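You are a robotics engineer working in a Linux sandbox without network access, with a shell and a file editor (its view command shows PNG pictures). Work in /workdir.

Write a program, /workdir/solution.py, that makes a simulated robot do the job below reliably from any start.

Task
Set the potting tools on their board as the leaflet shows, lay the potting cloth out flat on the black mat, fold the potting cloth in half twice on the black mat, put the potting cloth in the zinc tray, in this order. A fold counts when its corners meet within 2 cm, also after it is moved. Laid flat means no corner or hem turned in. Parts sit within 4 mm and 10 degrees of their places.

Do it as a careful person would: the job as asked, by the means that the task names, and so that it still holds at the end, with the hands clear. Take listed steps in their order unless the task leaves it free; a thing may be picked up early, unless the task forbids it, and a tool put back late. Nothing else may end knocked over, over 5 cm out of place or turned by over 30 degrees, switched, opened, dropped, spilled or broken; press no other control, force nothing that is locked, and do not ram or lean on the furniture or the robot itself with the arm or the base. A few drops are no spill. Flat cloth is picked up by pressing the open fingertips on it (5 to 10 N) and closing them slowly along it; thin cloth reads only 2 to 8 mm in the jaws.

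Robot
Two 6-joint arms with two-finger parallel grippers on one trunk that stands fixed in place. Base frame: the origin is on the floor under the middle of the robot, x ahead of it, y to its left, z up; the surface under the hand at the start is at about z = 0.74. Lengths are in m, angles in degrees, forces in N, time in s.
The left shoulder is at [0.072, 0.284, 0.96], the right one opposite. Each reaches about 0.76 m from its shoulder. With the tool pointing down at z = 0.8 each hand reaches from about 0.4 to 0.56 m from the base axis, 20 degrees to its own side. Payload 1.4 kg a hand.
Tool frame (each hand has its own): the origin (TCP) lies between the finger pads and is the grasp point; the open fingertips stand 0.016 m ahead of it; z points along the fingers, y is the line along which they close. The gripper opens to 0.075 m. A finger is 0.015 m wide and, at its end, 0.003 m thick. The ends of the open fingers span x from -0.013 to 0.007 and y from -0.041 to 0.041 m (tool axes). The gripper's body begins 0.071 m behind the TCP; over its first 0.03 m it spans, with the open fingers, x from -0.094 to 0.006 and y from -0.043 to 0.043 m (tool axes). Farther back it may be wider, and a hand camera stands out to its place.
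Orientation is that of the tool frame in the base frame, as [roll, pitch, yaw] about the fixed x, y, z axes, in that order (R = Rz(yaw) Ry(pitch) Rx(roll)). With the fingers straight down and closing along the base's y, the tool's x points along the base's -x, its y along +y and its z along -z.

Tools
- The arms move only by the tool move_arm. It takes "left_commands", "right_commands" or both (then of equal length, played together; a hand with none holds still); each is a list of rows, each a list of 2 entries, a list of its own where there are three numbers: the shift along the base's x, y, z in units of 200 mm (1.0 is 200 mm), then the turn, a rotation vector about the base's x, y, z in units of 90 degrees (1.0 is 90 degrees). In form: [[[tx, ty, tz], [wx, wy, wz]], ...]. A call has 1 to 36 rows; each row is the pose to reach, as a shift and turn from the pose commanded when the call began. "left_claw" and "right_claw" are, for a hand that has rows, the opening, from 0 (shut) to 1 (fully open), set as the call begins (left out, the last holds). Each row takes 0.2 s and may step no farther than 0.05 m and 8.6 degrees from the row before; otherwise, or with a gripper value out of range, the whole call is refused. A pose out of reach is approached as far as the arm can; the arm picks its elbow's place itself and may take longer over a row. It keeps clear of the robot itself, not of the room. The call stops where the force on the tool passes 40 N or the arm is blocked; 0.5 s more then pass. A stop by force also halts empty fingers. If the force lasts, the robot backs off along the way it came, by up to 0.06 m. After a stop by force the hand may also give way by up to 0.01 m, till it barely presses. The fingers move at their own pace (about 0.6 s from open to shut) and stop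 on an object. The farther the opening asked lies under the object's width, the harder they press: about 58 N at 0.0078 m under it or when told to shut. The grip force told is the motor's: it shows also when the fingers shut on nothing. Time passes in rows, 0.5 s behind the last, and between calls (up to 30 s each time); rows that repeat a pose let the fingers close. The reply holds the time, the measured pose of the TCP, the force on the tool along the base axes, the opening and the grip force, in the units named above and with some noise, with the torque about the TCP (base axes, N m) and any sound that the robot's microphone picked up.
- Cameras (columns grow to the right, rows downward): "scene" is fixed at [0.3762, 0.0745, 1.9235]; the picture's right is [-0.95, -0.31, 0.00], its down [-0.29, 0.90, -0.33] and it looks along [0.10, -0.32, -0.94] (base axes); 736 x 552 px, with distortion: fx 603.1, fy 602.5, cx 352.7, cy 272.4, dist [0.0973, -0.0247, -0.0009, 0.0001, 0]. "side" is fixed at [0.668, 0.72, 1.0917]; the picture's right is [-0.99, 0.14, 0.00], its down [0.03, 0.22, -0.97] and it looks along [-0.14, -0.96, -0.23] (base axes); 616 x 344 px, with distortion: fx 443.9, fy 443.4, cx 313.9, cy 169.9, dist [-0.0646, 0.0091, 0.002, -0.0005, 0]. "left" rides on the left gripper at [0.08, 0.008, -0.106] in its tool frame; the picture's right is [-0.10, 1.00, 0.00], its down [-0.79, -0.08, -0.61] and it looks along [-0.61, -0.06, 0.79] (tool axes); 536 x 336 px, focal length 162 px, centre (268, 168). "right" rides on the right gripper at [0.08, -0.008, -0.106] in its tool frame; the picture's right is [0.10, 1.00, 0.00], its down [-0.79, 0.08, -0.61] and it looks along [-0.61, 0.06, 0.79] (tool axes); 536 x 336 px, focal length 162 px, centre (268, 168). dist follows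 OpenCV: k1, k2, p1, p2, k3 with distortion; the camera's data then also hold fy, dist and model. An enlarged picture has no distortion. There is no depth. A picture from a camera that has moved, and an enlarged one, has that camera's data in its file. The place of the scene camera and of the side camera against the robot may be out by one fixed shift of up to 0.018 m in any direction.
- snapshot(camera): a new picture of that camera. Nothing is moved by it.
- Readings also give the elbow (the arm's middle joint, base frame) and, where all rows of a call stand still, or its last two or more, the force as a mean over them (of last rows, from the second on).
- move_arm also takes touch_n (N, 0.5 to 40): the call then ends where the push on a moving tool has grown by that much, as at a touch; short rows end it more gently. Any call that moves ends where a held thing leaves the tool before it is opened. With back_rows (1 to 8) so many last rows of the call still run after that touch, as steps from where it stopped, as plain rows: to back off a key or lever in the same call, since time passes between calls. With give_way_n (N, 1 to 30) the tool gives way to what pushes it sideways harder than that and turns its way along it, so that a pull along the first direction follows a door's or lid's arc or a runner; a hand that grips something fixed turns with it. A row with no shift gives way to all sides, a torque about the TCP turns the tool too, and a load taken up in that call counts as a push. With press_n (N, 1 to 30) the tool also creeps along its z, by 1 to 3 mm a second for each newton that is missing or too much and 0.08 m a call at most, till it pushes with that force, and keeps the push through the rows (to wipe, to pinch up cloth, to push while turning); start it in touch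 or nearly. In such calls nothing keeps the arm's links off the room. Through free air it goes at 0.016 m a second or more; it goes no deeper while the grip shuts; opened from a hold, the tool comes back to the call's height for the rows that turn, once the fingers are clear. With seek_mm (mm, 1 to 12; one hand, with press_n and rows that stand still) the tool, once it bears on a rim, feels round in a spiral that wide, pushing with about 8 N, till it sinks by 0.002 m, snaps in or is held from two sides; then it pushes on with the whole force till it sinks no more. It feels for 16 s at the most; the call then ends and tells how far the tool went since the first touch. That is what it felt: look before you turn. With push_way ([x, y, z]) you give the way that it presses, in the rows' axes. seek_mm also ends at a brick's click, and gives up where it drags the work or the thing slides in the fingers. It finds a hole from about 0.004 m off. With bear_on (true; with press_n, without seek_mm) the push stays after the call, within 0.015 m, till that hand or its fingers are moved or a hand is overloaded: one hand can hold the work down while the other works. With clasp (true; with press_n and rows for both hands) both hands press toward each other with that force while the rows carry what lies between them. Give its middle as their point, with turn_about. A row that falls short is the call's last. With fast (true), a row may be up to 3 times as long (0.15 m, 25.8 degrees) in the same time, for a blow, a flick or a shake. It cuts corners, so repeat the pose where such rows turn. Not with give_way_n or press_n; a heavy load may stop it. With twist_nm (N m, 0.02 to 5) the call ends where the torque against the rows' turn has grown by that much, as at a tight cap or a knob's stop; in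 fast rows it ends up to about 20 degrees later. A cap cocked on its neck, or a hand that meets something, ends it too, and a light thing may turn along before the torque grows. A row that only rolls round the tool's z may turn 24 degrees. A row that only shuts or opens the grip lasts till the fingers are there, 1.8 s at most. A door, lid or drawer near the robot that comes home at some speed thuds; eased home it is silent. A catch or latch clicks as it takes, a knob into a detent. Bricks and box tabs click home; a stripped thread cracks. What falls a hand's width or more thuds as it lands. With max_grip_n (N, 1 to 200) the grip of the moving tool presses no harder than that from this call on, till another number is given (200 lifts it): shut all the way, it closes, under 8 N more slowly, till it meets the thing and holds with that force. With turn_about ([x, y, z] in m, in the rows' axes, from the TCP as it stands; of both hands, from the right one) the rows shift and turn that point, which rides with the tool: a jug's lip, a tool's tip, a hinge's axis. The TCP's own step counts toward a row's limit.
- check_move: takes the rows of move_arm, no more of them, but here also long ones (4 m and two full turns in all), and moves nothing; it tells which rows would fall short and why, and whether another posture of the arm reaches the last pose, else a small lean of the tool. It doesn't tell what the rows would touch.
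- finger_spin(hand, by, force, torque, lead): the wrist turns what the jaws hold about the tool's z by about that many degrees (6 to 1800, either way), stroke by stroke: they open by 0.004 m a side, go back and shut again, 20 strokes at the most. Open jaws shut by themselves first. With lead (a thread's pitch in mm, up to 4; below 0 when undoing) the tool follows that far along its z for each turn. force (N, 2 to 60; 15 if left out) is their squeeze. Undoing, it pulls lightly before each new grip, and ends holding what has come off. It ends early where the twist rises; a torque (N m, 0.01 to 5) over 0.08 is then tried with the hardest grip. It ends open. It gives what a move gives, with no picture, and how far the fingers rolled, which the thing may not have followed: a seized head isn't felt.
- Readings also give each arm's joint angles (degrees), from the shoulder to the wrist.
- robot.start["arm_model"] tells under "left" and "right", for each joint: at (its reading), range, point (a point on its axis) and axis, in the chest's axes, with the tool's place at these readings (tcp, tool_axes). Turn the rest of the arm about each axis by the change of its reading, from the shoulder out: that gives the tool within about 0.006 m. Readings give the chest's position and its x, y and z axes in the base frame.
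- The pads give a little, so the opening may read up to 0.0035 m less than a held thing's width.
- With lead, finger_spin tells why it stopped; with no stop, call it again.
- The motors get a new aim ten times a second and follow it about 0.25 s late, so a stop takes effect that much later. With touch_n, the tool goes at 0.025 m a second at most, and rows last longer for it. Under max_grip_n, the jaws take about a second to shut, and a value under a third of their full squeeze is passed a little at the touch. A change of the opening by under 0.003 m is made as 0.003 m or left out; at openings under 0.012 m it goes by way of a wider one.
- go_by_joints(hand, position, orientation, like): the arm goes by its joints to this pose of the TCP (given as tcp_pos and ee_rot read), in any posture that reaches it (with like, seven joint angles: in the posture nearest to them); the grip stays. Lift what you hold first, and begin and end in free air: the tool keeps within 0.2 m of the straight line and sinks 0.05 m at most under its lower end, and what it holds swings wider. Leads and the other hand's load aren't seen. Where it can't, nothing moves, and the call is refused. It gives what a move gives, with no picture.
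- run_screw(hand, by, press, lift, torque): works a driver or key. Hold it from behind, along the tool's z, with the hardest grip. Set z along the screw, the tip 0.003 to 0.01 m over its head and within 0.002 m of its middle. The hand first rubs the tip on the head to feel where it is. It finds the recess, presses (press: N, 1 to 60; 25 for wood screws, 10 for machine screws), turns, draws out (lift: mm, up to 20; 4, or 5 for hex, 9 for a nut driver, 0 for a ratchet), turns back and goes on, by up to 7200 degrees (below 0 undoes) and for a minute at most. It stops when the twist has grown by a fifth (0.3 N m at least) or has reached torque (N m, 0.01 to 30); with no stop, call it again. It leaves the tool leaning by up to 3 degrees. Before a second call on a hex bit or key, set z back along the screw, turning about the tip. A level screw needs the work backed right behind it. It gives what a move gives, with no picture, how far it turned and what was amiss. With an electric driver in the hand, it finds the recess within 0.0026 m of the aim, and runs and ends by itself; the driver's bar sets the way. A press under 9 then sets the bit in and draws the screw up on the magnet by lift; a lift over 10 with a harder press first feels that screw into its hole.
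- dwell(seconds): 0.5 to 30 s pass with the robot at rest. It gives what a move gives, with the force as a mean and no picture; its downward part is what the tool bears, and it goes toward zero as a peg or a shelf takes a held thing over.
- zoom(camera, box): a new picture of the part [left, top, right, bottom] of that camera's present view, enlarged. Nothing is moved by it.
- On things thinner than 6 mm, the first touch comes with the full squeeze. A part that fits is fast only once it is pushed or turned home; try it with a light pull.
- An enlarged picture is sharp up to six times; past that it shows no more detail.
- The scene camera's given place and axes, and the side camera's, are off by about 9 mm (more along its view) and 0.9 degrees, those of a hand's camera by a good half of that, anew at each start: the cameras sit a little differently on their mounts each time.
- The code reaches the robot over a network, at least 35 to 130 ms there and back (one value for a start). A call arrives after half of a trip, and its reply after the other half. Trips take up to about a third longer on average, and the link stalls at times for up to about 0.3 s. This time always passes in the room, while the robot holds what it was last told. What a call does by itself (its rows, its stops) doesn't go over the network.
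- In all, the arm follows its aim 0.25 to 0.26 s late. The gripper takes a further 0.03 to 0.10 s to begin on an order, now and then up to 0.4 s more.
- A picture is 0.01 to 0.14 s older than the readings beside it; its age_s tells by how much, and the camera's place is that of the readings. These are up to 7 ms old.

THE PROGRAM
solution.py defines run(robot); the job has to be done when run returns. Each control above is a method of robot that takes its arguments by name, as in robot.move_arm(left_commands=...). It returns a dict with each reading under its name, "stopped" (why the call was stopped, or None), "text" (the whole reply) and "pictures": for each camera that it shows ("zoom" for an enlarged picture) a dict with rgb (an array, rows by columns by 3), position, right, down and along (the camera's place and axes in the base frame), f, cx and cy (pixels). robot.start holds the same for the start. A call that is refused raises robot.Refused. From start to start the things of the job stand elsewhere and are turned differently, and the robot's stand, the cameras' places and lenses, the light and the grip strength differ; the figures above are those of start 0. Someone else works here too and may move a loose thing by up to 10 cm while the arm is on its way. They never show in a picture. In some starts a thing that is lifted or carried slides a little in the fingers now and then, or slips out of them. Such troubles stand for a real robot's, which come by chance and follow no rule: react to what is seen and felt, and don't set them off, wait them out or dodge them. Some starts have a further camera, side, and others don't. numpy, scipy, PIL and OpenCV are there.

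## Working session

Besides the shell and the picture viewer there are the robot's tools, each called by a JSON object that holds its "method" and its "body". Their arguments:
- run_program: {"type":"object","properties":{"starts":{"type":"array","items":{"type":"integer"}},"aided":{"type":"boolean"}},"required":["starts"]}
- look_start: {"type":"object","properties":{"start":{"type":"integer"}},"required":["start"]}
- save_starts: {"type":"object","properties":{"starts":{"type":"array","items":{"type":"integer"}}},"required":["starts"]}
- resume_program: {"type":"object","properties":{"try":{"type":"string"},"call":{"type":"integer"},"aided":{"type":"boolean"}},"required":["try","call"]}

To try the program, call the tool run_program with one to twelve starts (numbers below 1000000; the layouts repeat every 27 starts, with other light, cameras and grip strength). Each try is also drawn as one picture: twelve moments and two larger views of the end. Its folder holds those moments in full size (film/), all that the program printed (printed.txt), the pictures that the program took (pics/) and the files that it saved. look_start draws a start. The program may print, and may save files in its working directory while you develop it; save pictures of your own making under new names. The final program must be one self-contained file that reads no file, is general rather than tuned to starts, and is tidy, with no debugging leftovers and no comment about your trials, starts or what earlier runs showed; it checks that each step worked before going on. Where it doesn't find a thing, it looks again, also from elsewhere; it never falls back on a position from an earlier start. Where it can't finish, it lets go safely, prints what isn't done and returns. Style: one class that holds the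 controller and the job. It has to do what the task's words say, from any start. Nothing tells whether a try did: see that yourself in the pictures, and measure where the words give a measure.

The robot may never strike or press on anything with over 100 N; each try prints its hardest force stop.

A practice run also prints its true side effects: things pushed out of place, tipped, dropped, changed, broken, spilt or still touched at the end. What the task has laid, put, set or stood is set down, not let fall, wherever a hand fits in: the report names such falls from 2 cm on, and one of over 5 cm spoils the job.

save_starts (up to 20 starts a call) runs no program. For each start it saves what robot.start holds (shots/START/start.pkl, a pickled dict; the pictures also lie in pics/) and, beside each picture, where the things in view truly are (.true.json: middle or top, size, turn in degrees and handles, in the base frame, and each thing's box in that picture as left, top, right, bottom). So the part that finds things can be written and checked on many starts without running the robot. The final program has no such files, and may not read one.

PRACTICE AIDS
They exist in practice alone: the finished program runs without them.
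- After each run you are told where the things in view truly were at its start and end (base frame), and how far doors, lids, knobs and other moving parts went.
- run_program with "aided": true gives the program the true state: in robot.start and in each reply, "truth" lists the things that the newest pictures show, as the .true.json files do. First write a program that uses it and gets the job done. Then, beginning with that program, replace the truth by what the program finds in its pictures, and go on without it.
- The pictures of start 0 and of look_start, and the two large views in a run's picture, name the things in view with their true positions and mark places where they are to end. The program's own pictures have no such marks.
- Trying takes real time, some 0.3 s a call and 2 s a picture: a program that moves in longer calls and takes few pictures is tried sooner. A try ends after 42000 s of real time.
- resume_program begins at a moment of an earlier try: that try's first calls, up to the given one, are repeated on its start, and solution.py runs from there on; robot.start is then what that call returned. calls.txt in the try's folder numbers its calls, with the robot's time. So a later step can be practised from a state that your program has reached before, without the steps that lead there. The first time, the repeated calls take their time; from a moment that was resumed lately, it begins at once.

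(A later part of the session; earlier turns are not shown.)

```bash
cd /workdir && cat src/r_job.py && cat src/k_items.py
```

```text
    # ------------------------------------------------------------ the job

    def take_bearings(self):
        """Finds mat, board and tray and measures the arms against them; tells whether it found them."""
        self.park()
        if not any(self.survey() for _ in range(3)):
            return False
        self.calibrate()
        self.review()
        return True

    def fill_board(self):
        self.clear_board()
        return self.set_tools()

    def put_cloth_away(self):
        """Lays the cloth out, folds it twice and puts it in the tray; it begins anew where a step has not worked."""
        self.clear_tray()
        dev_stage(self, 'items')  # DEV
        for _ in range(4):
            closed = self.fold_once()
            creases = None if closed is None else self.fold_again(closed)
            if creases is not None and self.stow_cloth(creases):
                return True
        return False

    def leave_off(self):
        """Sets down what the hands hold, opens them and takes them clear."""
        self.put_down()
        for hand in HANDS:
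            if self.reading[hand + "_grip_force"] > 3 and self.gap(hand) > 0.03:
                self.carry({hand: [lift_to(self.tip(hand), MAT_Z + 0.035)]}, free=False)
                self.let_go([hand], FULL_GAP)
        self.park()

    def attempt(self, step):
        """Takes a step and tells whether it worked; after a refused call or a picture that makes no sense it is begun anew."""
        for count in range(3):
            try:
                if count:
                    self.leave_off()
                return step()
            except (self.robot.Refused, ValueError, IndexError, cv2.error) as trouble:
                print("Interrupted:", trouble)
                log('INTERRUPTED', traceback.format_exc()[-900:])  # DEV
        return False

    def perform(self):
        """Takes the steps in their order until one fails; gives those that are not done."""
        steps = {"finding mat, board and tray": self.take_bearings, "setting the tools on their board": self.fill_board,
                 "laying out and folding the cloth and putting it in the tray": self.put_cloth_away}
        undone = list(itertools.dropwhile(lambda name: self.attempt(steps[name]), steps))
        if self.homes and not self.attempt(self.return_furniture):
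            undone.append("putting board and tray back in their places")
        self.attempt(self.leave_off)
        return undone

    # ------------------------------------------------------------ finding the potting tools

    def floor_under(self, points):
        inside = [distance_to(solid(T, (*half, 1.0)), points) < 0 for T, half in ((self.board, BOARD_HALF), (self.tray, TRAY_HALF))]
        return np.select(inside, [BOARD_Z, TRAY_Z], MAT_Z - 0.001)

    def hidden_by_items(self, cam, board):
        mask = cam.covered.astype(np.uint8)
        for item in KIT:
            for part in item.parts if item.name in self.poses else ():
                paint_hull(mask, cam, apply(board @ item.seat if item.name in self.seated else self.poses[item.name], part.points))
        return cv2.dilate(mask, np.ones((5, 5), np.uint8))

    def fit_board(self, cam, board, spread=(1e-5, 1e-5, 0.03, 0.01, 0.01, 1e-5), reaches=(6, 3, 2), about=np.eye(4)):
        """Fits the board's pose to a picture; the spread is of its turn and shift about a place on it."""
        hidden = self.hidden_by_items(cam, board)

        def moved(v):
            return nudged(board @ about, v) @ inverse(about)

        fit = fit_outlines(lambda v: [(cam, moved(v), lambda: board_edges(cam, moved(v)), hidden)], spread, reaches, tolerance=1.3)
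        fit.pose = moved(fit.v)
        return fit

    def track_furniture(self, cam, ours=False):
        """Follows the board and the tray in a scene picture; where someone else has put them is their place from then on."""
        before, fit = {"board": self.board, "tray": self.tray}, self.fit_board(cam, self.board)
        if ours or fit.share < 0.75:
            board = find_board(cam, [colour for colour in TAGS if any(name.startswith(colour) for name in self.seated)])[0]
            fit = fit if board is None else max(fit, self.fit_board(cam, board), key=lambda f: f.good * f.share)
        log('   board share %.2f' % fit.share, np.round((fit.pose - self.board)[:2, 3] * 1e3, 1))  # DEV
        self.board = fit.pose
        self.poses.update({item.name: self.board @ item.seat for item in KIT if item.name in self.seated})
        self.tray = find_tray(cam, self.tray)[0]
        if norm(self.tray - before["tray"]) > 0.003: log('   tray moved', np.round((self.tray - before["tray"])[:2, 3] * 1e3, 1))  # DEV
        for name, T in before.items():
            shift = (getattr(self, name) - T)[:3, 3]
            self.homes[name] = shifted(self.homes.get(name, T), shift * (norm(shift) > 0.035 and not ours))
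        self.choose_parking()

    def map_ground(self, cam):
        """Maps how far each place round the mat lies from anything but bare mat or table, and boxes the heaped cloth."""
        grid = box_grid(self.mat[:2, 3], (0.6, 0.6), 0.01, MAT_Z)
        pixels = project(cam, grid).reshape(121, 121, 2)
        on_mat = (distance_to(solid(self.mat, (*MAT_HALF + 0.01, 1.0)), grid) < 0).reshape(121, 121)
        bare = np.maximum(sample(likeness(cam, "mat+zinc"), pixels) * on_mat, sample(likeness(cam, "table"), pixels)) > 0.4
        free = [distance_to(s, grid + 0.008 * UP) > 0.004 for parts in self.item_solids().values() for s in parts]
        free += [self.floor_under(grid) < MAT_Z, apply(inverse(self.table_frame()), grid)[:, 0] < 0.27]
        bare = ndimage.binary_closing(bare) & np.all(free, 0).reshape(121, 121)
        self.ground = NS(origin=grid[0, :2], room=ndimage.distance_transform_edt(bare) * 0.01)
        view, self.heap = self.look_at_cloth(), []
        if view is not None:
            middle, size, angle = cv2.minAreaRect(view.outline.astype(np.float32))
            self.heap = [solid(flat_pose(*middle, MAT_Z, math.radians(angle)), (*np.maximum(np.array(size) / 2 - inset, 0), height), 0.04)
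                         for inset, height in ((0.04, 0.04), (0.07, 0.075))]

    def search_area(self, middle, camera):
        """An enlarged picture round a place, without the look-alikes on leaflet and tags, and the places in it."""
        places = box_grid(middle, (0.2, 0.2), 0.004)
        places[:, 2] = self.floor_under(places)
        cam = self.zoom_on(camera, box_corners([*middle, TABLE_Z + 0.06], [0.21, 0.21, 0.06]))
        mask, leaflet = cam.covered.astype(np.uint8), self.furniture()["leaflet"][0]
        paint_hull(mask, cam, apply(leaflet.T, box_corners([0, 0, 0], leaflet.half * [0.3, 0.9, 0.8])))
        for y in TAGS.values():
            paint_hull(mask, cam, apply(self.board, box_corners([TAG_X, y, 0], [*TAG_HALF + 0.002, 0])))
        rim = np.min([distance_to(s, places) for s in self.furniture()["tray"]], 0)
        return cover(cam, mask), places[(np.abs(apply(inverse(self.table_frame()), places)[:, 0] - 0.1) < 0.35) & (rim > 0.013)]

    def locate(self, item, areas, camera="scene"):
        """Seeks an item where it last was, else all over the table; areas holds the pictures taken so far."""
        def area(middle):
            key = tuple(middle[:2].round(3))
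            areas[key] = areas.get(key) or self.search_area(middle[:2], camera)
            return areas[key]

        seen = item.name in self.poses and stands(self.poses[item.name])
        known = self.poses.pop(item.name, pose(self.first_seen.get("squeeze bottle", self.tray)[:3, :3], self.tray[:3, 3]))
        first = {TRAY_Z: self.tray, BOARD_Z: self.board}.get(float(self.floor_under(known[:3, 3])), known)[:3, 3]
        best = seek_item(area(first)[0], item, box_grid(known[:2, 3], (0.008, 0.008), 0.004, known[2, 3] - item.rest), known) if seen else None
        if best and (best.quality < .6 or norm((best.pose - known)[:3, 3]) > .004): log('   stay', item.name, '%.2f' % best.quality, np.round((best.pose - known)[:3, 3] * 1e3), round(math.degrees(wrap(heading(best.pose[:, 0]) - heading(known[:, 0])))), dev_miss(self, item, best.pose))  # DEV
        if best is None or best.quality < (0.3 if item.name in self.seated else 1.0 if item.name in self.handled else 0.47):
            tiles = apply(self.table_frame(), box_grid((0.1, 0), (0.15, 0.72), 0.33))
            pixels, size = self.pixels_of(camera, tiles)
            tiles = tiles[(np.abs(pixels / size - 0.5) < 0.65).all(1)]
            taken = [s for name, parts in self.item_solids().items() for s in parts if name in areas["found"] | self.seated]
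            taken += [solid(P, (0, 0, 1), 0.02) for name, P in self.decoys if name == item.name]
            for middle in [first, *sorted(tiles, key=lambda p: norm(p - known[:3, 3]))]:
                cam, places = area(middle)
                places = places[np.min([distance_to(s, places) for s in taken] + [np.ones(len(places))], 0) > 0.006]
                best = better(best, seek_item(cam, item, places, known))
                if item.upright and item.name in self.handled:
                    best = better(best, seek_item(cam, item, places, known, toppled=True))
                log('   seek', item.name, best and '%.2f %s' % (best.quality, stands(best.pose)), dev_miss(self, item, best and best.pose)); dev_area(self, cam, item, places, best)  # DEV
                if best and best.quality > 0.56:
                    break
            if best is None or best.quality < 0.42:
                self.decoys = [d for d in self.decoys if d[0] != item.name]
                return
        if item.upright and stands(best.pose) and item.name in self.first_seen:
            best.pose = flat_pose(*best.pose[:3, 3], heading(known[:, 0]))
        self.poses[item.name] = best.pose
        self.first_seen.setdefault(item.name, best.pose)
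        areas["found"].add(item.name)

    def look_around(self, item):
        """Seeks an item that the scene camera does not show with the cameras of the hands."""
        for hand in self.lookouts():
            self.locate(item, {"found": set(self.poses)}, hand)
            if item.name in self.poses:
                break
        self.park()

    def review(self, items=KIT):
        """Looks over the whole table: board, tray, free ground, and which items are in their seats."""
        self.park()
        cam = self.picture("scene")
        self.track_furniture(cam)
        areas = {"found": set()}
        for item in sorted(items, key=lambda item: {"grey": 0, "pale": 2}.get(item.parts[0].colour, 1)):
            if item.name not in self.poses or shown(cam, apply(self.poses[item.name], item.parts[0].points)) > 0.7:
                self.locate(item, areas)
            shift, twist = pose_change(self.board @ item.seat, self.poses.get(item.name, self.tray))
            if norm(shift) < (0.01 if item.name in self.seated else 0.003) and norm(twist) < 0.14 and item.name not in self.rolls:
                self.seated.add(item.name)
                self.poses[item.name] = self.board @ item.seat
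            else:
                self.seated.discard(item.name)
        self.map_ground(cam)

    def look_at_item(self, hand, item, P):
        """An item's pose as a hand's camera sees it near where it is expected, or None; and the picture."""
        for reach, least in ((0.005, 0.34), (0.014, 0.24)):
            cam = self.zoom_on(hand, apply(P, item.bulk)[:, None] + box_corners([0, 0, 0], 3 * reach + 0.003))
            fit = spot_item(cam, item, P, [0.004, 0.004, 0.002 if item.upright and stands(P) else 9 * reach, reach, reach, 0.002])
            log('   look', hand, '%.2f %.2f' % (fit.quality, fit.share), np.round((fit.pose - P)[:3, 3] * 1e3, 1), dev_miss(self, item, fit.pose)); dev_pic(self, 'look', cam, item, fit.pose)  # DEV
            if fit.quality > (0.45 if item.parts[0].colour == "pale" else least):
                return nudged(P, fit.v * [0, 0, 1, 1, 1, 1]), cam
        return None, cam

    def check_roll(self, hand, item, P, cam):
        """Notes by how many eighths the tool in a picture lies rolled over; in doubt the hand looks from both sides as well."""
        if item.upright or not item.blade.parts or item.name not in self.handled:
            return self.rolls.pop(item.name, None)
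        scores, here = roll_scores(cam, item, P), self.where(hand)
        if self.rolls.pop(item.name, None) is not None or scores[1:7].max() > 0.97 * scores[0]:
            views = np.array([P @ rolled(angle) @ inverse(P) @ here for angle in (0.55, -0.55)])
            for T in views[self.pose_quality(hand, views, item.opening)[1] > 0.01]:
                self.follow({hand: [T]}, 0.03, still=3)
                seen, cam = self.look_at_item(hand, item, P)
                scores += 0.0 if seen is None else roll_scores(cam, item, seen)
                self.follow({hand: [here]}, 0.03, still=0)
            if scores.max() > 1.18 * scores[0]:
                self.rolls[item.name] = item.eighths[scores.argmax()]
            log('   roll', self.rolls.get(item.name), np.round(scores * 100), dev_miss(self, item, P))  # DEV
        return None

    def look_in_hand(self, hand, item, grasp):
        """The tool's pose in the frame of the item that it holds, which may have slid in the fingers."""
        T = self.where(hand)
        P, closing = T @ inverse(grasp), unit(T[:3, 1] * [1, 1, 0])
        cam = develop(self.zoom_on(hand, apply(P, item.bulk)[:, None] + box_corners([0, 0, 0], 0.014)), self.gains[hand])
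        axes = np.array([np.cross(closing, UP), closing, UP]).T
        near, far = (spot_item(cam, squashed(item, grasp[:3, 1], self.gap(hand)), P, [0.005, tilt, 0.008, slide, 0.0007, drop], axes)
                     for tilt, slide, drop in ((0.07, 0.003, 0.005), (0.25, 0.009, 0.009)))
        fit = far if far.quality > near.quality + 0.08 else near
        if fit is far: log('   wider %.2f %.2f' % (near.quality, far.quality))  # DEV
        log('   in hand %.2f %.2f' % (fit.quality, fit.share), np.round(pose_change(P, fit.pose) @ axes * [[1e3], [57.3]], 1).tolist(), dev_miss(self, item, fit.pose)); dev_pic(self, 'held', cam, item, fit.pose)  # DEV
        self.poses[item.name] = fit.pose if fit.quality > 0.36 else P
        return inverse(self.poses[item.name]) @ T

    def look_at_seat(self, hand, item):
        """The pose of an item's seat as a hand's camera sees it, or None if the board is not where it was."""
        cam = self.picture(hand)
        fit = self.fit_board(cam, self.board, [0.008, 0.008, 0.015, 0.005, 0.005, 0.003], (10, 6, 3, 2), item.seat)
        log('   seat %.2f %d' % (fit.share, fit.good), np.round(fit.v * np.repeat([57.3, 1e3], 3), 1), 'sd', np.round(np.sqrt(np.diag(fit.covariance))[3:] * 1e3, 1)); dev_pic(self, 'board', cam, item, fit.pose)  # DEV
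        return fit.pose @ item.seat if fit.share > 0.45 else None

    def sits_well(self, hand, item):
        """Whether a hand's camera shows an item in its seat."""
< truncated lines 238-304 >
...n (DETOURS[:1], DETOURS):
            T, from_end = tools(np.repeat(np.arange(len(s)), len(detours)), np.tile(detours, (len(s), 1)))
            slack, room = self.pose_quality(hand, T, item.width, (item.name, OTHER[hand]), balls_at(apply(inverse(grasp), item.bulk), 0.002))
            wanted = np.minimum(0.004 + 0.3 * from_end, 0.018)
            costs = (np.maximum(0.15 - slack, 0) + 60 * np.maximum(wanted - room, 0) + 50 * (room < 0.4 * wanted)).reshape(len(s), -1)
            if costs.sum() < 0.1:
                break
        route, cost = cheapest_route(costs + np.maximum(detours[:, 1], -30 * detours[:, 1]), detours)
        chosen = ndimage.gaussian_filter1d(detours[route], 0.6, axis=0)
        chosen[[0, -1]] = detours[route][[0, -1]]
        moves = np.r_[True, (np.abs(np.diff(np.column_stack([s, chosen]), axis=0)) > 1e-3).any(1)]
        return list(tools(np.nonzero(moves)[0], chosen[moves])[0]), cost

    def relay_places(self, item, tip):
        """Poses at which an item, so tipped, can be set down on free ground, and their costs."""
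        spots = lift_to(self.ground.origin + 0.01 * np.argwhere(self.ground.room[::3, ::3] > 0.035) * 3, MAT_Z + item.rest)
        spots = spots[np.max([np.linalg.norm(spots - SHOULDER[h], axis=1) for h in HANDS], 0) < 0.72]
        S = level_poses(spots, np.radians(np.arange(0, 360, 20)))
        room = map_value(self.ground, self.ground.room, placed(S @ tip, item.bulk[::3])).min(1, initial=1)
        return S[room > 0.015], 25 * np.maximum(0.06 - room[room > 0.015], 0)

    def easiest_grasps(self, hand, S, grasps, ends, costs):
        """For each of the poses, which grasp looks easiest between there and its end pose, and a rough cost of that."""
        best = np.argsort(costs)[:14]
        T = S[:, None] @ grasps[best]
        q, slack = self.angles_for(hand, T)
        slack = np.minimum(slack, self.angles_for(hand, pose(p=0.08 * UP) @ T)[1])
        swing = np.abs(q - self.angles_for(hand, ends[best] @ grasps[best])[0]) @ [0.5, 0.3, 0.3, 0.1, 0.3, 0.15]
        cost = costs[best] + swing + 5 * np.maximum(0.25 - slack, 0) + 50 * (slack < 0.03)
        return best[cost.argmin(1)], cost.min(1)

    def plan_move(self, item, holder=None, grasp=None, relay_cost=2.0, turning=False):
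        """The best next move of an item: into its seat, or to a place from where it can be brought there; or None.

        An item that has toppled or rolled over is set down so turned that it comes to rest nearer to the right way up;
        where no hand can raise it as it lies, it is first only turned."""
        P, seat, roll = self.poses[item.name], self.board @ item.seat, np.sign(self.rolls.get(item.name, 0))
        righting = shifted(rolled(-0.66 * roll), 0.002 * UP) if roll else np.eye(4) if stands(P) else NEARLY_RAISED
        righting = pose(TOPPLED, (item.width / 2 - item.rest) * UP) if turning else righting
        grasps = grasp[None] if holder else item.grasps if stands(P) else item.turning if turning else item.raising
        takes = {h: self.best_tilts(h, item, P, grasps) for h in HANDS} if holder is None else {holder: (np.zeros(1), P[None])}
        S, ground = self.relay_places(item, righting)
        usual = next(other for other in KIT if other.name == item.name)
        tipped, onward = S @ righting, usual.grasps
        gives = {h: self.best_tilts(h, usual, seat, onward, 90) for h in HANDS}
        if turning and len(S):
            gives = {h: self.best_places(h, item, S[::5] @ NEARLY_RAISED, ground[::5], item.raising) for h in HANDS}
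            S, onward = tipped, item.raising
        moves = []

        def least():
            return min([m.cost for m in moves] + [50])

        def consider(hand, k, target, cost, final):
            if cost < least():
                way, more = self.plan_lift(hand, item, takes[hand][1][k], target, grasps[k])
                moves.append(NS(hand=hand, grasp=grasps[k], start=takes[hand][1][k], target=target, way=way, final=final, cost=cost + more))

        for hand, (cost, _) in takes.items() if stands(P) and not roll and item is usual else ():
            more, ends = gives[hand] if holder is None else self.best_tilts(hand, item, seat, grasps, 90)
            for k in np.argsort(cost + more)[:8]:
                consider(hand, k, ends[k], (cost + more)[k], True)
        for first, second in [(a, b) for a in takes for b in HANDS if len(S) and takes[a][0].min() + gives[b][0].min() + relay_cost < least()]:
            i, a = self.easiest_grasps(first, tipped, grasps, *takes[first][::-1])
            k, b = self.easiest_grasps(second, S, onward, *gives[second][::-1])
            order = np.argsort(a + b + ground)
            order = order[np.sort(np.unique(S[order, :2, 3].round(3), axis=0, return_index=True)[1])][:60]
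            cost = (relay_cost + ground[order] + takes[first][0][i[order]] + gives[second][0][k[order]]
                    + self.access_cost(first, item, tipped[order], grasps[i[order]]) + self.access_cost(second, usual, S[order], onward[k[order]]))
            for c, n in sorted(zip(cost, order))[:6]:
                if c < least():
                    consider(first, i[n], tipped[n], c + self.plan_lift(second, item, S[n], gives[second][1][k[n]], onward[k[n]])[1], False)
        if least() >= 50 and not (stands(P) or turning):
            return self.plan_move(item, holder, grasp, relay_cost, True)
        return min((m for m in moves if m.cost < 50), key=lambda m: m.cost, default=None)

    # ------------------------------------------------------------ moving a tool

    def holds(self, hand, item):
        return max(item.width - 0.011, 0.001) < self.gap(hand) < item.width + 0.005

    def lose_item(self, hand, item, T):
        """Opens the hand and draws it back from a tool pose; how the item lies is no longer known."""
        P = self.poses[item.name]
        self.poses[item.name] = flat_pose(*P[:2, 3], float(self.floor_under(P[:3, 3])) + item.rest, heading(P[:, 0]))
        if not item.upright:
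            self.rolls[item.name] = 0
        self.work_jaws([hand], item.opening)
        self.follow({hand: [T @ STAND_OFF, self.hover_over(hand, T)]}, 0.03, still=0)

    def feel_floor(self, hand, item, T):
        """Touches the ground beside a flat item; gives the tool pose put right in height, or None if a finger stands on something."""
        P = self.poses[item.name]
        clear = item.rest - item.depth if self.floor_under(P[:3, 3]) < P[2, 3] - 0.006 else 0.0005
        for depth in (clear + 0.007, clear + 0.014):
            self.follow({hand: [shifted(T, -depth * UP)]}, 0.006, free=False)
            sunk = T[2, 3] - self.where(hand)[2, 3]
            if sunk < depth - 0.003:
                break
        log('   floor %.1f of %.1f' % (sunk * 1e3, depth * 1e3), self.reading[hand + '_ft_force'])  # DEV
        return shifted(T, (clear - sunk) * UP) if sunk > clear - 0.008 else None

    def approach_item(self, item, move):
        """Looks at an item from close by; gives the tool pose that grips it, or None."""
        hand, tilt = move.hand, inverse(self.poses[item.name]) @ move.start
        T = move.start @ move.grasp
        self.travel(hand, self.hover_over(hand, T), item.opening, still=0)
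        for count in range(3):
            self.follow({hand: [T @ STAND_OFF]}, 0.03, still=3)
            P, cam = self.look_at_item(hand, item, self.poses[item.name])
            if P is None:
                self.decoys.append((item.name, self.poses.pop(item.name)))
                break
            change, self.poses[item.name] = pose_change(self.poses[item.name], P), P
            steady = norm(change[0]) < 0.012 and norm(change[1]) < 0.1
            if not steady and self.access_cost(hand, item, (P @ tilt)[None], move.grasp[None])[0] > 50:
                break
            T = P @ tilt @ move.grasp
            if steady or count == 2:
                self.check_roll(hand, item, P, cam)
                return T
        self.follow({hand: [self.hover_over(hand, T)]}, 0.03, still=0)
        return None

    def pick_item(self, item, move):
        """Grips an item; gives the tool's pose in the item's frame, or None."""
        hand, T = move.hand, self.approach_item(item, move)
        if T is None:
            return None
        self.handled.add(item.name)
        near = T @ pose(p=-(0.035 if item.upright else 0.02) * UP)
        stopped = self.follow({hand: [near]}, 0.02)
        self.settle(hand, near, 0.0015, 2)
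        goal = None if stopped else T if item.upright else self.feel_floor(hand, item, T)
        if goal is not None and not self.follow({hand: [goal]}, 0.01):
            self.settle(hand, goal, 0.002 if item.upright else 0.0012, 2)
            reached = self.where(hand)
            self.work_jaws([hand], 0, 2, max_grip_n=item.force)
            log('   grip', hand, self.gap(hand), np.round(pose_change(goal, reached) @ T[:3, :3] * [[1e3], [57.3]], 1).tolist())  # DEV
            if self.holds(hand, item):
                return move.grasp @ pose(p=(inverse(goal) @ reached)[:3, 3] * [1, 0, 1])
        self.lose_item(hand, item, T)
        return None

    def lower_item(self, hand, item, T):
        """Lowers the held item until it rests; tells whether it came down as far as this tool pose."""
        above = shifted(T, (0.018 if item.upright else 0.012) * UP)
        self.follow({hand: [above]}, 0.015)
        if self.holds(hand, item):
            self.settle(hand, above, 0.0012, 5)
        if self.holds(hand, item):
            self.follow({hand: [shifted(T, -0.005 * UP)]}, 0.007, free=False, still=2)
        log('   down', np.round(pose_change(T, self.where(hand)) * [[1e3], [57.3]], 1).tolist(), self.reading[hand + '_ft_force'])  # DEV
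        left = self.where(hand)[:3, 3] - T[:3, 3]
        if item.upright:
            return left[2] + 0.5 * max(norm(left[:2]) - 0.002, 0) < 0.0055
        return left[2] < 0.007 and norm(left[:2]) < (0.004 if left[2] < 0.0025 else 0.0025)

    def deliver(self, item, move, grasp):
        """Carries the held item where the move takes it and sets it down; gives the move made, or None if the item is lost on the way."""
        hand, ways = move.hand, [(move.way[:1], 0.015, 1), (move.way[1:], 0.04, 4)]
        for attempt in range(9):
            for way, step, still in ways:
                if self.holds(hand, item):
                    self.follow({hand: way}, step, still=still)
            if not self.holds(hand, item):
                break
            grasp, target = self.look_in_hand(hand, item, grasp), move.target
            seat = self.look_at_seat(hand, item) if move.final else self.board @ item.seat
            if seat is not None or attempt == 8:
                target = target if seat is None else seat @ inverse(self.board @ item.seat) @ target
                if (self.lower_item(hand, item, target @ grasp) or not move.final or attempt == 8) and self.holds(hand, item):
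                    self.release(hand, item, target, target @ grasp, move.final)
                    return move
            ways = [([shifted(target @ grasp, 0.025 * UP)], 0.015, 3)]
            if seat is None or attempt % 3 == 2:
                self.poses[item.name] = self.where(hand) @ inverse(grasp)
                self.track_furniture(self.picture("scene"))
                move = self.plan_move(item, hand, grasp) or NS(**{**vars(move), "way": move.way[-1:]})
                ways.append((move.way, 0.03, 4))
        log('   LOST', self.gap(hand))  # DEV
        self.poses[item.name] = self.where(hand) @ inverse(grasp)
        self.lose_item(hand, item, self.where(hand))
        return None

    def release(self, hand, item, target, T, final):
        """Lets the item slide home between the loosened fingers, then opens them and draws them back."""
        if self.rolls.get(item.name):
            T = shifted(T, 0.009 * UP - 0.008 * np.sign(T[2, 1]) * unit(T[:3, 1] * [1, 1, 0]))
            self.follow({hand: [T]}, 0.005, claws={hand: 0.045}, free=False)
        else:
            for gap in (item.width + 0.001, item.opening)[item.upright:]:
                self.work_jaws([hand], gap)
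        self.poses[item.name] = flat_pose(*target[:3, 3], heading(target[:, 0])) if stands(target) else target
        self.follow({hand: [T @ pose(p=-0.02 * UP)]}, 0.01, still=0)
        self.follow({hand: [T @ STAND_OFF]}, 0.025, still=3 * final)
        if final and self.sits_well(hand, item):
            self.seated.add(item.name)
        elif item.name in self.rolls and not final:
            self.rolls[item.name] = 0
        self.follow({hand: [self.hover_over(hand, T)]}, 0.03, still=0)

    def choose_hold(self, item, relay_cost):
        """An item as it is held for its next move, and that move or None."""
        for held in [item] + [NS(**{**vars(item), **hold}) for hold in item.other_holds]:
            move = self.plan_move(held, relay_cost=relay_cost)
            if move:
                return held, move
        return item, None

    def bring_item(self, item):
        """Brings an item into its seat, by way of places on the table where no one grasp serves from end to end."""
        for relays in range(6 * (item.name in self.poses)):
            held, move = self.choose_hold(item, 2.0 + 2 * relays)
            log('MOVE', item.name, move and dev_move(move), 't %.0f' % self.reading['clock'], '' if held is item else held.grasps[3][0, 3])  # DEV
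            if move is None:
                self.draw_near(item)
                break
            self.park([OTHER[move.hand]])
            roll, grasp = self.rolls.get(item.name), self.pick_item(held, move)
            if grasp is not None and (roll or item.name in self.rolls):
                self.poses[item.name] = self.where(move.hand) @ inverse(grasp)
                move = self.plan_move(held, move.hand, grasp) or move
            move = None if grasp is None else self.deliver(held, move, grasp)
            if move is None or move.final or not stands(move.start):
                break
        log('=====', item.name, item.name in self.seated, dev_seat(self, item))  # DEV

    def set_tools(self):
        """Seats the items in the order of the leaflet's steps; tells whether the last look finds all of them at their seats."""
        tries = {item.name: 0 for item in KIT}
        while True:
            self.review([item for item in KIT if tries[item.name] < 7])
            waiting = [item for item in KIT if item.name not in self.seated and tries[item.name] < 7]
            if not waiting:
                return all(item.name in self.poses and norm((self.poses[item.name] - self.board @ item.seat)[:3, 3]) < 0.01 for item in KIT)
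            item = min(waiting, key=lambda item: (item.step + 2 * max(tries[item.name] - 4, 0), tries[item.name]))
            tries[item.name] += 1
            if item.name not in self.poses and tries[item.name] % 3 == 0:
                self.look_around(item)
            self.bring_item(item)
```

```bash
cd /workdir && sed -n 178,250p src/k_items.py
```

```text
    def sits_well(self, hand, item):
        """Whether a hand's camera shows an item in its seat."""
        seat = self.look_at_seat(hand, item)
        if seat is None:
            return False
        cam = self.zoom_on(hand, apply(seat, item.bulk)[:, None] + box_corners([0, 0, 0], 0.015))
        fit = spot_item(cam, item, seat, [0.02, 0.02, 0.002 if item.upright else 0.03, 0.004, 0.004, 0.0015])
        miss = pose_change(seat, fit.pose)
        log('   sits %.2f %.2f' % (fit.quality, fit.share), np.round(miss @ seat[:3, :3] * [[1e3], [57.3]], 1).tolist(), dev_seat(self, item)); dev_pic(self, 'sits', cam, item, fit.pose)  # DEV
        if item.upright and fit.quality > 0.36:
            self.handled.discard(item.name)
        if fit.quality < 0.36 or norm(miss[0, :2]) > (0.0048 if item.upright else 0.0038) or miss[0, 2] > 0.004 or norm(miss[1]) > 0.12:
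            return False
        self.check_roll(hand, item, fit.pose, cam)
        return item.name not in self.rolls

    # ------------------------------------------------------------ planning a tool's way

    def eased(self, hand, T, most=0.42):
        """Tool poses that lean outward, about the TCP, as little as brings them well within reach."""
        out = T[:, :3, 3] - SHOULDER[hand]
        axes = np.cross(out, UP) / np.linalg.norm(out[:, :2], axis=1, keepdims=True)
        options = np.tile(T, (5, 1, 1, 1))
        for option, lean in zip(options, np.linspace(0, most, 5)):
            option[:, :3, :3] = Rotation.from_rotvec(lean * axes).as_matrix() @ T[:, :3, :3]
        ease = np.minimum(self.angles_for(hand, options)[1], 0.2) - 0.02 * np.arange(5)[:, None]
        return options[ease.argmax(0), np.arange(len(T))]

    def hover_over(self, hand, T):
        """Where a hand waits before it goes down to tool poses."""
        return self.eased(hand, (pose(p=0.05 * UP) @ T @ STAND_OFF).reshape(-1, 4, 4)).reshape(T.shape)

    def access_cost(self, hand, item, places, grasps):
        """What it costs a hand to come to an item and to leave it, for item poses that stand on one level."""
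        T, floor = places @ grasps, self.floor_under(places[0, :3, 3])
        lifted = self.eased(hand, pose(p=0.04 * UP) @ T, item.sway)
        stations = np.concatenate([T, T @ blend(np.eye(4), STAND_OFF, 0.5), T @ STAND_OFF, self.hover_over(hand, T), lifted])
        slack, room = self.pose_quality(hand, stations, item.opening, (item.name, "table", OTHER[hand], "board" * int(floor == BOARD_Z)))
        slack, room = slack.reshape(5, -1).min(0), room.reshape(5, -1).min(0)
        room = np.minimum(room, lowest(T, item.opening, 0.025) - floor - 0.004)
        reach = np.linalg.norm(T[:, :2, 3] - SHOULDER[hand][:2], axis=1)
        return ((1.5 if item.upright else 5) * (1 + T[:, 2, 2]) + 4 * np.maximum(reach - 0.5, 0) + 5 * np.maximum(0.25 - slack, 0)
                + 100 * np.maximum(0.02 - room, 0) + 50 * ((slack < 0.03) | (room < 0.001)))

    def best_places(self, hand, item, places, costs, grasps):
        """For each grasp, the least cost of access to one of an item's poses, with that pose's own cost; and that pose."""
        cost = self.access_cost(hand, item, np.repeat(places, len(grasps), 0), np.tile(grasps, (len(places), 1, 1)))
        cost = cost.reshape(-1, len(grasps)) + costs[:, None]
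        return cost.min(0), places[cost.argmin(0)]

    def best_tilts(self, hand, item, P, grasps, dislike=12):
        """For each grasp, the cost of access to an item's pose, and that pose rolled as suits the hand best."""
        return self.best_places(hand, item, P @ item.tilts, dislike * item.tilts[:, 2, 1] ** 2, grasps)

    def plan_lift(self, hand, item, A, B, grasp):
        """Tool poses that swing an item from over one pose to over another, round or over what stands between; and their cost."""
        out = np.array([A, B])[:, :2, 3] - SHOULDER[hand][:2]
        bearing, radius = np.arctan2(out[:, 1], out[:, 0]), np.linalg.norm(out, axis=1)
        spin = np.diff(bearing + wrap(np.array([heading((P @ grasp)[:, 1]) for P in (A, B)]) - math.pi / 2 - bearing))[0]
        s = np.pad(np.linspace(0, 1, 2 + int(max(norm(out[1] - out[0]) / 0.035, abs(spin) / 0.2))), 3, "edge")
        turns = np.array([pose(turn(spin * x * UP)) @ blend(A, pose(turn(-spin * UP)) @ B, x) for x in s])

        def tools(steps, detours):
            P, at = turns[steps], np.interp(s[steps], (0, 1), bearing)
            xy = SHOULDER[hand][:2] + ((np.interp(s[steps], (0, 1), radius) + detours[:, 0]) * [np.cos(at), np.sin(at)]).T
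            P[:, :3, 3] = lift_to(xy, LIFT_Z + item.rest + detours[:, 1])
            return self.eased(hand, P @ grasp, item.sway), np.linalg.norm(xy[:, None] - SHOULDER[hand][:2] - out, axis=2).min(1)

        for detours in (DETOURS[:1], DETOURS):
            T, from_end = tools(np.repeat(np.arange(len(s)), len(detours)), np.tile(detours, (len(s), 1)))
            slack, room = self.pose_quality(hand, T, item.width, (item.name, OTHER[hand]), balls_at(apply(inverse(grasp), item.bulk), 0.002))
            wanted = np.minimum(0.004 + 0.3 * from_end, 0.018)
```

```bash
cd /workdir && cat src/q_fold.py
```

```text
    # ------------------------------------------------------------ folding

    def footprint_costs(self, ground, middles, u, half):
        """How unfit the mat is for a rectangle of cloth at these middles, with its first half size along u."""
        shape = box_grid((0, 0), half, 0.02)[:, :2] @ np.array([u, across(u)])
        return map_value(ground, ground.cost, np.asarray(middles)[..., None, :] + shape).mean(-1)

    def crease_grips(self, view, corners, sides, insets):
        """The ways for two hands to pinch a crease that runs from the middle of one of these sides to the opposite one."""
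        halves, grips = (corners + np.roll(corners, -1, 0)) / 2, []
        for k in sides:
            u = unit(halves[k] - halves[k - 2])
            left, right = inset_point(view, halves[k], -u, insets[k]), inset_point(view, halves[k - 2], u, insets[k - 2])
            poses, cost = self.pinch_pair({"left": left, "right": right}, dict.fromkeys(HANDS, heading(across(u))), FOLD_GAP)
            grips.append(NS(u=u, middle=(left + right) / 2, reach=norm(left - right) / 2, poses=poses, cost=cost, inner=None))
        return [grip for grip in grips if grip.cost < 50]

    def first_grips(self, view):
        return self.crease_grips(view, hem_corners(view), range(4), [HEM_INSET] * 4)

    def strip_grips(self, view, strip):
        """The ways to pinch the strip across its middle, each with the inner pinch that the hand at the open edge makes first."""
        grips, rest = self.crease_grips(view, strip.corners, (0, 2), (HEM_INSET, 0.0, RIDGE_INSET, 0.0)), RIDGE_INSET - OPEN_INSET
        for grip in grips:
            hand = min(HANDS, key=lambda h: SIDE[h] * grip.u @ strip.facing)
            grip.inner, grip.middle, grip.reach = {hand: grip.poses[hand]}, grip.middle + SIDE[hand] * grip.u * rest / 2, grip.reach + rest / 2
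            T, cost = self.pinch_options(hand, grip.middle + SIDE[hand] * grip.u * grip.reach, heading(across(grip.u)), RIDGE_GAP, 0.0)
            cost += (50 * (T[:, :3, 1] @ grip.poses[hand][:3, 1] < 0)
                     + 2 * crowding(self.arms_apart({hand: T, OTHER[hand]: grip.poses[OTHER[hand]][None]}, FOLD_GAP)))
            grip.poses[hand], grip.cost = T[cost.argmin()], 0.3 * grip.cost + cost.min()
        return [grip for grip in grips if grip.cost < 50]

    def fold_places(self, grips, run, sequel):
        """Where cloth that hangs from its crease may be laid after such a run, best first; sequel(way) rates the way that the crease comes to face."""
        ground, middles, places = self.ground_costs(), box_grid(self.mat[:2, 3], (0.14, 0.14), 0.014)[:, :2], []
        for grip, side in itertools.product(grips, (1, -1)):
            way, width = side * across(grip.u), grip.reach + HEM_INSET + 0.01
            cost = (grip.cost + sequel(way) + 8 * self.footprint_costs(ground, middles, grip.u, (width, HALF_SIDE / 2 + 0.015))
                    + 0.15 * self.footprint_costs(ground, middles - way * (run - 0.1), grip.u, (width, 0.02)) + np.linalg.norm(middles - grip.middle, axis=1))
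            for h in HANDS:
                end = middles + SIDE[h] * grip.u * grip.reach + way * (HALF_SIDE / 2 - RIDGE)
                last, first = (np.linalg.norm(p - SHOULDER[h][:2], axis=1) for p in (end, end - way * (run - 0.02)))
                cost = cost + (8 * np.maximum(last - 0.5, 0) + 8 * np.maximum(first - 0.6, 0) + 8 * np.maximum(0.26 - np.minimum(last, first), 0)
                               + 15 * np.maximum(0.06 - map_value(ground, ground.room, end), 0))
            places += [NS(cost=float(cost[k]), grip=grip, way=way, middle=middles[k]) for k in np.argsort(cost)[[0, 8, 30, 80]]]
        return sorted(places, key=lambda place: place.cost)

    def plan_folds(self, grips, route, sequel, closed=(0, 0)):
        """Ways to lift the cloth by its crease and lay it down along a route, with its closed edge the higher one; best first."""
        found, (backs, heights, tilts, slants) = [], np.array([(0, HALF_SIDE + 0.032, 0, 0), *route]).T
        for place in self.fold_places(grips, backs[1], sequel):
            grip = place.grip
            middles = np.c_[place.middle + np.outer(HALF_SIDE / 2 - RIDGE - backs, place.way), MAT_Z + heights]
            middles[0, :2] = grip.middle
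            arms = grip.reach * np.c_[np.outer(np.cos(slants), grip.u), np.sin(slants) * np.sign(grip.u @ closed)]
            turns = [turn(tilt * lift_to(across(place.way), 0.0)) for tilt in tilts]
            place.plans, effort = self.plan_routes(grip.poses, {h: middles + SIDE[h] * arms for h in HANDS},
                                                   {h: [R @ grip.poses[h][:3, :3] for R in turns] for h in HANDS}, creased=True)
            place.parts = (grip.cost, place.cost, effort)  # DEV
            place.cost += 0.2 * effort
            found += [place] if effort < 50 else []
            if len(found) == 6:
                break
        return sorted(found, key=lambda place: place.cost)

    def to_tray(self):
        return unit(self.tray[:2, 3] - self.mat[:2, 3])

    def hover_for(self, grip):
        for hand, T in grip.poses.items():
            if norm(self.where(hand) - shifted(T, 0.06 * UP)) > 0.1:
                self.travel(hand, shifted(T, 0.06 * UP), FOLD_GAP, still=2)

    def corner_rise(self, corners, k):
        """How high a corner stands: seen at a slant from the nearer hand, it juts out over the hem that runs across the view."""
        hand = min(HANDS, key=lambda h: norm(self.tip(h)[:2] - corners[k]))
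        sight = lift_to(corners[k], MAT_Z) - (self.where(hand) @ MOUNT[hand])[:3, 3]
        hem, out = sorted((unit(corners[k] - corners[k - i]) for i in (1, 3)), key=lambda u: u @ sight[:2])
        near = self.look_at_cloth(hand, corners[k] - 0.04 * hem - 0.015 * out, 0.08)
        if near is None:
            return 0.0
        along, beyond = np.array([-hem, out]) @ (near.outline[plan_sample(near, near.unknown, near.outline[None])[0] == 0] - corners[k]).T
        tip, rest = along < 0.035, (along > 0.045) & (beyond > -0.03)
        dev_near(self, near, None, corners[k])  # DEV
        if min(tip.sum(), rest.sum()) < 10:
            return 0.0
        return (beyond[tip].max() - np.median(beyond[rest])) / max(out @ sight[:2] / -sight[2] - 0.4, 0.4)

    def first_folds(self, view):
        """Ways to make the first fold, best first. A corner that stands up is best put in the lower layer, where it is held down."""
        corners, grips = hem_corners(view), self.first_grips(view)
        self.hover_for(min(grips, key=lambda grip: grip.cost))
        rises = np.array([self.corner_rise(corners, k) for k in range(4)])
        dev_rises(self, corners, rises)  # DEV
        return self.plan_folds(grips, FIRST_FOLD, lambda way: 150 * np.clip(rises - 0.007, 0, 0.02) @ ((corners - view.middle) @ way < 0)
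                               - 0.2 * way @ self.to_tray())

    def second_folds(self, view, strip):
        return self.plan_folds(self.strip_grips(view, strip), SECOND_FOLD,
                               lambda way: 0.5 * way[0] - 0.3 * unit(way + strip.facing) @ self.to_tray(), strip.facing)

    def strip_places(self, middles, yaws, margin):
        """The best few of these middles for the strip's second fold, for each of the ways that it may face; with their costs."""
        ground, places = self.ground_costs(), []
        reach = np.max([np.linalg.norm(middles - SHOULDER[h][:2], axis=1) for h in HANDS], 0)
        for facing in map(direction, yaws):
            cost = (6 * self.footprint_costs(ground, middles, facing, (HALF_SIDE / 2 + 0.01, HALF_SIDE + 0.01))
                    - 0.3 * facing @ self.to_tray() + 1.5 * facing[0] ** 2 + 5 * np.maximum(reach - 0.46, 0))
            for k in np.argsort(cost)[:25:8]:
                points = middles[k] + np.outer([HALF_SIDE / 2 - HEM_INSET, RIDGE_INSET - HALF_SIDE / 2 + margin], facing)
                grip = 0.6 * min(self.pinch_pair(dict(zip(HANDS, points[::s])), dict.fromkeys(HANDS, heading(across(facing))), FOLD_GAP)[1] for s in (1, -1))
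                places.append(NS(cost=cost[k] + grip, middle=middles[k], yaw=heading(facing), grip=grip))
        return sorted(places, key=lambda place: place.cost)

    def steer_strip(self, strip, places):
        """Draws the strip by a corner, as the first of the strokes that bring it at the least cost to a good one of these places."""
        ground, counts = self.ground_costs(), (17, 17, 49)
        origin, steps = np.r_[self.mat[:2, 3] - 0.16, heading(strip.facing) - 2.4], np.array([0.02, 0.02, 0.1])
        states = np.vstack([origin + steps * np.indices(counts).reshape(3, -1).T, [*strip.middle, heading(strip.facing)]])
        points = placed(np.array([flat_pose(x, y, 0.0, yaw) for x, y, yaw in states]), box_grid((0, 0), (HALF_SIDE / 2, HALF_SIDE), 0.06))
        lying = 0.1 * map_value(ground, ground.cost, points).mean(1) + 2.5 * np.maximum(0.02 - map_value(ground, ground.free, points).min(1), 0)
        amiss = np.min([0.15 * place.cost + 2 * np.maximum(np.abs(wrap(states[:, 2] - place.yaw)) - 0.05, 0)
                        + 4 * np.maximum(np.linalg.norm(states[:, :2] - place.middle, axis=1) - 0.02, 0)
                        for place in places if place.cost < places[0].cost + 0.5], 0)
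        *tips, after = strip_pulls(states)
        reach = np.min([np.max([np.linalg.norm(p[..., :2] - SHOULDER[h][:2], axis=2) for p in tips], 0) for h in HANDS], 0)
        effort = 0.04 + np.interp(reach, [0.58, 0.62, 0.64], [0, 0.03, 3])
        effort += sum(map_value(ground, 3 * np.maximum(0.03 - ground.room, 0) + 0.03 * ground.cost, p) for p in tips)
        cells, value = np.moveaxis((after - origin) / steps, 2, 0), lying + amiss
        for _ in range(7):
            ratings = effort + ndimage.map_coordinates(value[:-1].reshape(counts), cells, order=1, mode="nearest")
            value = lying + np.minimum(amiss, ratings.min(1))
        return any(self.draw_cloth(tips[0][-1, k, :2], (tips[1] - tips[0])[-1, k, :2]) for k in np.argsort(ratings[-1])[:25])

    def arrange_strip(self, closed):
        """Turns and straightens the strip until both hands can take it across its middle; gives the view and the strip, or None."""
        places = self.strip_places(box_grid(self.mat[:2, 3], (0.14, 0.14), 0.014)[:, :2], heading(closed) + np.radians(range(-120, 121, 10)), 0.004)
        for attempt in range(16):
            view = self.cloth_in_sight()
            strip = view and oblong(view, closed)
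            if not strip or not 0.4 < view.share < 0.56:
                return None
            closed, short = strip.facing, CLOTH_SIDE - strip.sides[[0, 2]]
            here, best = self.strip_places(strip.middle[None], [heading(closed)], 0.0)[0], places[0]
            flaw = max(*short, *strip.ragged[[0, 2]], 0.7 * strip.skew)
            dev_strip(self, view, strip, flaw, here, best)  # DEV
            if attempt == 15 and flaw < 0.02:
                return view, strip
            if flaw < 0.035 and (here.grip > best.grip + 1.2 or here.cost > best.cost + 0.7 + 0.03 * attempt ** 2):
                self.steer_strip(strip, places)
            elif flaw > 0.008 + 0.0004 * attempt:
                k = 2 * int(short.argmax())
                ends = sorted(((k, k + 1), (k + 1, k)), key=lambda e: (strip.corners[e[0]] - strip.corners[e[1]]) @ (strip.middle - best.middle))
                any(self.draw_cloth(strip.corners[i] + 0.04 * unit(strip.middle - strip.corners[i]) + 0.01 * unit(strip.corners[3 - i] - strip.corners[i]),
                                    (0.015 + flaw) * unit(strip.corners[i] - strip.corners[other])) for i, other in ends)
            else:
                return view, strip
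        return None

    def grip_ridge(self, hand, T):
        """Brings the parted fingers, clear of the mat, to a pose astride a ridge of cloth and shuts them; tells whether they hold it."""
        self.follow({hand: [shifted(T, 0.001 * UP)]}, 0.015)
        self.settle(hand, T, 0.002, 2)
        self.work_jaws([hand], 0, 2, max_grip_n=25)
        log('   ridge', hand, self.gap(hand))  # DEV
        return self.holds_cloth(hand)

    def pinch_strip(self, poses, inner):
        """Takes both layers of the strip. Only a pinch at its closed edge raises both, so the other hand follows that ridge outward."""
        (hand, T), = inner.items()
        if not self.pinch({OTHER[hand]: poses[OTHER[hand]]}, FOLD_GAP, 0.03, 0.003):
            return False
        self.follow({hand: [shifted(T, 0.045 * UP)]}, claws={hand: RIDGE_GAP})
        self.settle(hand, shifted(T, 0.045 * UP), 0.002, 2)
        if not self.grip_ridge(hand, shifted(T, 0.005 * UP)):
            return False
        self.follow({hand: [shifted(T, 0.03 * UP), shifted(T, 0.01 * UP)]}, 0.015)
        self.work_jaws([hand], 0.022)
        return self.grip_ridge(hand, shifted(poses[hand], 0.007 * UP))

    def fold(self, view, places, thinnest):
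        """Pinches the crease with both hands, lifts the cloth and lays it at the first passable place; gives that place, or None."""
        for place in places:
            poses = place.grip.poses
            self.hover_for(place.grip)
            if self.passable({h: [T, *place.plans[h]] for h, T in poses.items()}):
                break
        else:
            return None
        dev_place(self, place)  # DEV
        shifts = {h: self.cloth_shift(h, view, apply(T, FINGERTIP)[:2]) for h, T in poses.items()}
        if any(shift is None for shift in shifts.values()):
            return None
        poses, between = {h: shifted(T, lift_to(shifts[h], 0.0)) for h, T in poses.items()}, lift_to(sum(shifts.values()) / 2, 0.0)
        if place.grip.inner:
            held = self.pinch_strip(poses, {h: shifted(T, between) for h, T in place.grip.inner.items()})
        else:
            held = self.pinch(poses, FOLD_GAP, 0.012, 0.003)
        dev_ridge(self, view, place, shifts)  # DEV
        if not held or not all(thinnest < self.gap(h) < 0.009 for h in HANDS):
            self.let_go(HANDS, FOLD_GAP)
            return None
        held = not self.follow(place.plans, 0.03, free=False) and all(map(self.holds_cloth, HANDS))
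        dev_laid(self)  # DEV
        self.release_crease(HANDS)
        return place if held else None

    def release_crease(self, hands):
        """Opens a little and draws the fingers back off the crease."""
        if max(self.tip(h)[2] for h in hands) > MAT_Z + 0.03:
            return self.put_down()
        self.work_jaws(hands, 0.016)
        back = {h: shifted(self.where(h), 0.004 * UP - 0.035 * self.where(h)[:3, 2]) for h in hands}
        return self.follow({h: [T, shifted(T, 0.05 * UP)] for h, T in back.items()}, 0.02, still=0)

    def fold_once(self):
        """Lays the cloth out flat and folds it in half; gives the way that the crease faces, or None."""
        for _ in range(4):
            view = self.lay_flat()
            if view is None:
                break
            dev_stage(self, 'flat')  # DEV
            place = self.fold(view, self.first_folds(view), 0.001)
            if place:
                return place.way
        return None

    def fold_again(self, closed):
        """Folds the strip, whose crease faces this way, in half; gives the ways that both creases face, or None."""
        dev_stage(self, 'fold1', closed)  # DEV
        for _ in range(3):
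            view, strip = self.arrange_strip(closed) or (None, None)
            if strip is None:
                break
            dev_stage(self, 'strip', strip.facing)  # DEV
            closed, place = strip.facing, self.fold(view, self.second_folds(view, strip), 0.00295)
            if place:
                return closed, place.way
        return None

    # ------------------------------------------------------------ taking the folded cloth to the tray

    def aim_packet(self, creases):
        """Turns the folded cloth until its closed corner points at the tray; gives its view and outline, or None if it is not folded."""
        for attempt in range(5):
            view = self.cloth_in_sight()
            if view is None or not 0.19 < view.share < 0.32:
                return None
            packet = oblong(view, creases[1])
            packet.creases = across(packet.facing) * np.sign(across(packet.facing) @ creases[0]), packet.facing
            swing = wrap(heading(self.tray[:2, 3] - packet.middle) - heading(sum(packet.creases)))
            dev_packet(self, view, packet, swing)  # DEV
            if abs(swing) < 0.3 or attempt == 4:
                break
            swing = next((s for s in np.clip(swing, -1.4, 1.4) * np.array([1, 0.6, 0.3]) if self.draw_cloth(packet.middle, np.zeros(2), s, WIDE_GAP)), 0.0)
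            creases = [direction(heading(way) + swing) for way in packet.creases]
        return view, packet

    def plan_tow(self, point, inward, by):
        """How one hand, tilted toward the folded cloth, takes its crease at a point and tows it, low, over the rim into the tray.

        Where the tray is far off, the hand turns on the way and keeps to the tray's near side."""
        best = NS(cost=math.inf)
        for swing, tilt, hand in itertools.product((0.0, 0.3, -0.3, 0.6, -0.6), (0.7, 0.45, 0.15), HANDS):
            end = point + by - 0.05 * abs(swing) * unit(point + by - SHOULDER[hand][:2])
            route = [*lift_to([point + 0.04 * unit(by), end - 0.03 * unit(by)], MAT_Z + TOW_HEIGHT), lift_to(end, TRAY_Z + 0.009)]
            poses, costs = self.pinch_options(hand, point, heading(inward), TOW_GAP, 0.0, [pose(p=0.03 * UP - 0.03 * tilt * inward)],
                                              MAT_Z + 0.005 + 0.01 * tilt, tilt * np.cross(inward, UP))
            costs += 6 * abs(swing) + 7 * (0.7 - tilt) + 50 * (lowest(poses, TOW_GAP, 0.025) < MAT_Z + 0.006)
            for half in np.split(np.arange(len(poses)), 2):
                k = half[costs[half].argmin()]
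                if costs[k] < min(best.cost, 50):
                    axes = [turn(s * swing * UP) @ poses[k, :3, :3] for s in (0, 1, 1)]
                    plans, cost = self.plan_routes({hand: poses[k]}, {hand: route}, {hand: axes}, creased=True)
                    if cost < 50 and costs[k] + 0.2 * cost < best.cost:
                        best = NS(cost=costs[k] + 0.2 * cost, hand=hand, pose=poses[k], plans=plans, run=0.025 * tilt)
        return best

    def scoop(self, hand, T, inward, run):
        """Slides the parted fingers this far inward round a crease and shuts them, lower and deeper where they miss a layer."""
        for depth in (0.0, 0.005):
            goal = shifted(T, depth * (inward - 0.4 * UP))
            before = shifted(goal, -run * inward)
            self.work_jaws([hand], TOW_GAP)
            for station, step in ((shifted(before, 0.025 * UP), 0.02), (before, 0.012), (goal, 0.008)):
                self.follow({hand: [station]}, step)
                self.settle(hand, station, 0.002, 2)
            self.work_jaws([hand], 0, 2, max_grip_n=25)
            log('   tow grip', self.gap(hand), np.round((self.tip(hand) - apply(goal, FINGERTIP)) * 1e3, 1)); dev_scoop(self, hand)  # DEV
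            if self.gap(hand) > 0.004:
                break

    def tow(self, view, packet, aside, wary):
        """Takes the folded cloth this far from its closed corner and tows it into the tray; tells whether it was held."""
        k = int((packet.corners[1] - packet.corners[0]) @ packet.creases[0] > 0)
        apex, along, back = packet.corners[k], packet.corners[1 - k] - packet.corners[k], packet.corners[3 - k] - packet.corners[k]
        point = apex + unit(back) * np.clip(norm(back) - HALF_SIDE + RIDGE - 0.008, 0.004, 0.012) + aside * unit(along)
        by, inward = self.tray[:2, 3] - packet.middle, lift_to(unit(across(along) * (across(along) @ back)), 0.0)
        plan = self.plan_tow(point, inward, by + 0.015 * unit(by))
        log('   tow', plan.cost, plan.cost < 50 and (plan.hand, plan.run), 'size', packet.sides)  # DEV
        if plan.cost >= 50:
            self.draw_cloth(apex + 0.07 * unit(packet.middle - apex), 0.09 * unit(unit(by) * (norm(by) > 0.4) + 0.5 * unit(-apex)), gap=RIDGE_GAP)
            return False
        hand = plan.hand
        self.travel(hand, shifted(plan.pose, 0.05 * UP), RIDGE_GAP, still=2)
        shift = self.cloth_shift(hand, view, point)
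        if shift is None and wary:
            return False
        self.scoop(hand, plan.pose if shift is None else shifted(plan.pose, lift_to(shift / 2, 0.0)), inward, plan.run)
        if not self.holds_cloth(hand):
            self.let_go([hand], RIDGE_GAP)
            return False
        self.follow(plan.plans, 0.025, free=False)
        dev_laid(self)  # DEV
        self.release_crease([hand])
        return True

    def settle_in_tray(self):
        """Slides the folded cloth off the tray's rim, square into its middle; gives the view of it once it lies inside, or None."""
        for attempt in range(4):
            self.park()
            self.track_furniture(self.picture("scene"))
            view = self.look_at_cloth("scene", self.tray[:2, 3], 0.3)
            if view is None:
                break
            margin = (TRAY_HALF - np.abs(apply(inverse(self.tray), lift_to(view.outline, TRAY_Z))[:, :2])).min()
            dev_tray(self, view, margin)  # DEV
            if margin > (0.026, 0.016, 0.008, 0.004)[attempt]:
                return view
            packet = oblong(view, self.tray[:2, 0])
            if attempt == 3 or norm(packet.middle - self.tray[:2, 3]) > 0.11:
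                break
            swing = 0.8 * wrap(heading(self.tray[:, 0]) - heading(packet.facing))
            self.draw_cloth(packet.middle, self.tray[:2, 3] - packet.middle, swing, WIDE_GAP, TRAY_Z + 0.002)
        return None

    def stow_cloth(self, creases):
        """Brings the folded cloth, whose creases face these ways, into the tray; tells whether it lies there and is still folded."""
        dev_stage(self, 'fold2', creases)  # DEV
        for attempt, aside in enumerate((0.03, 0.03, 0.03, 0.045, 0.06, 0.03, 0.045)):
            view, packet = self.aim_packet(creases) or (None, None)
            if packet is None:
                break
            creases, view = packet.creases, self.tow(view, packet, aside, attempt < 1) and self.settle_in_tray()
            if view:
                return 0.19 < view.share < 0.32
        return False
```

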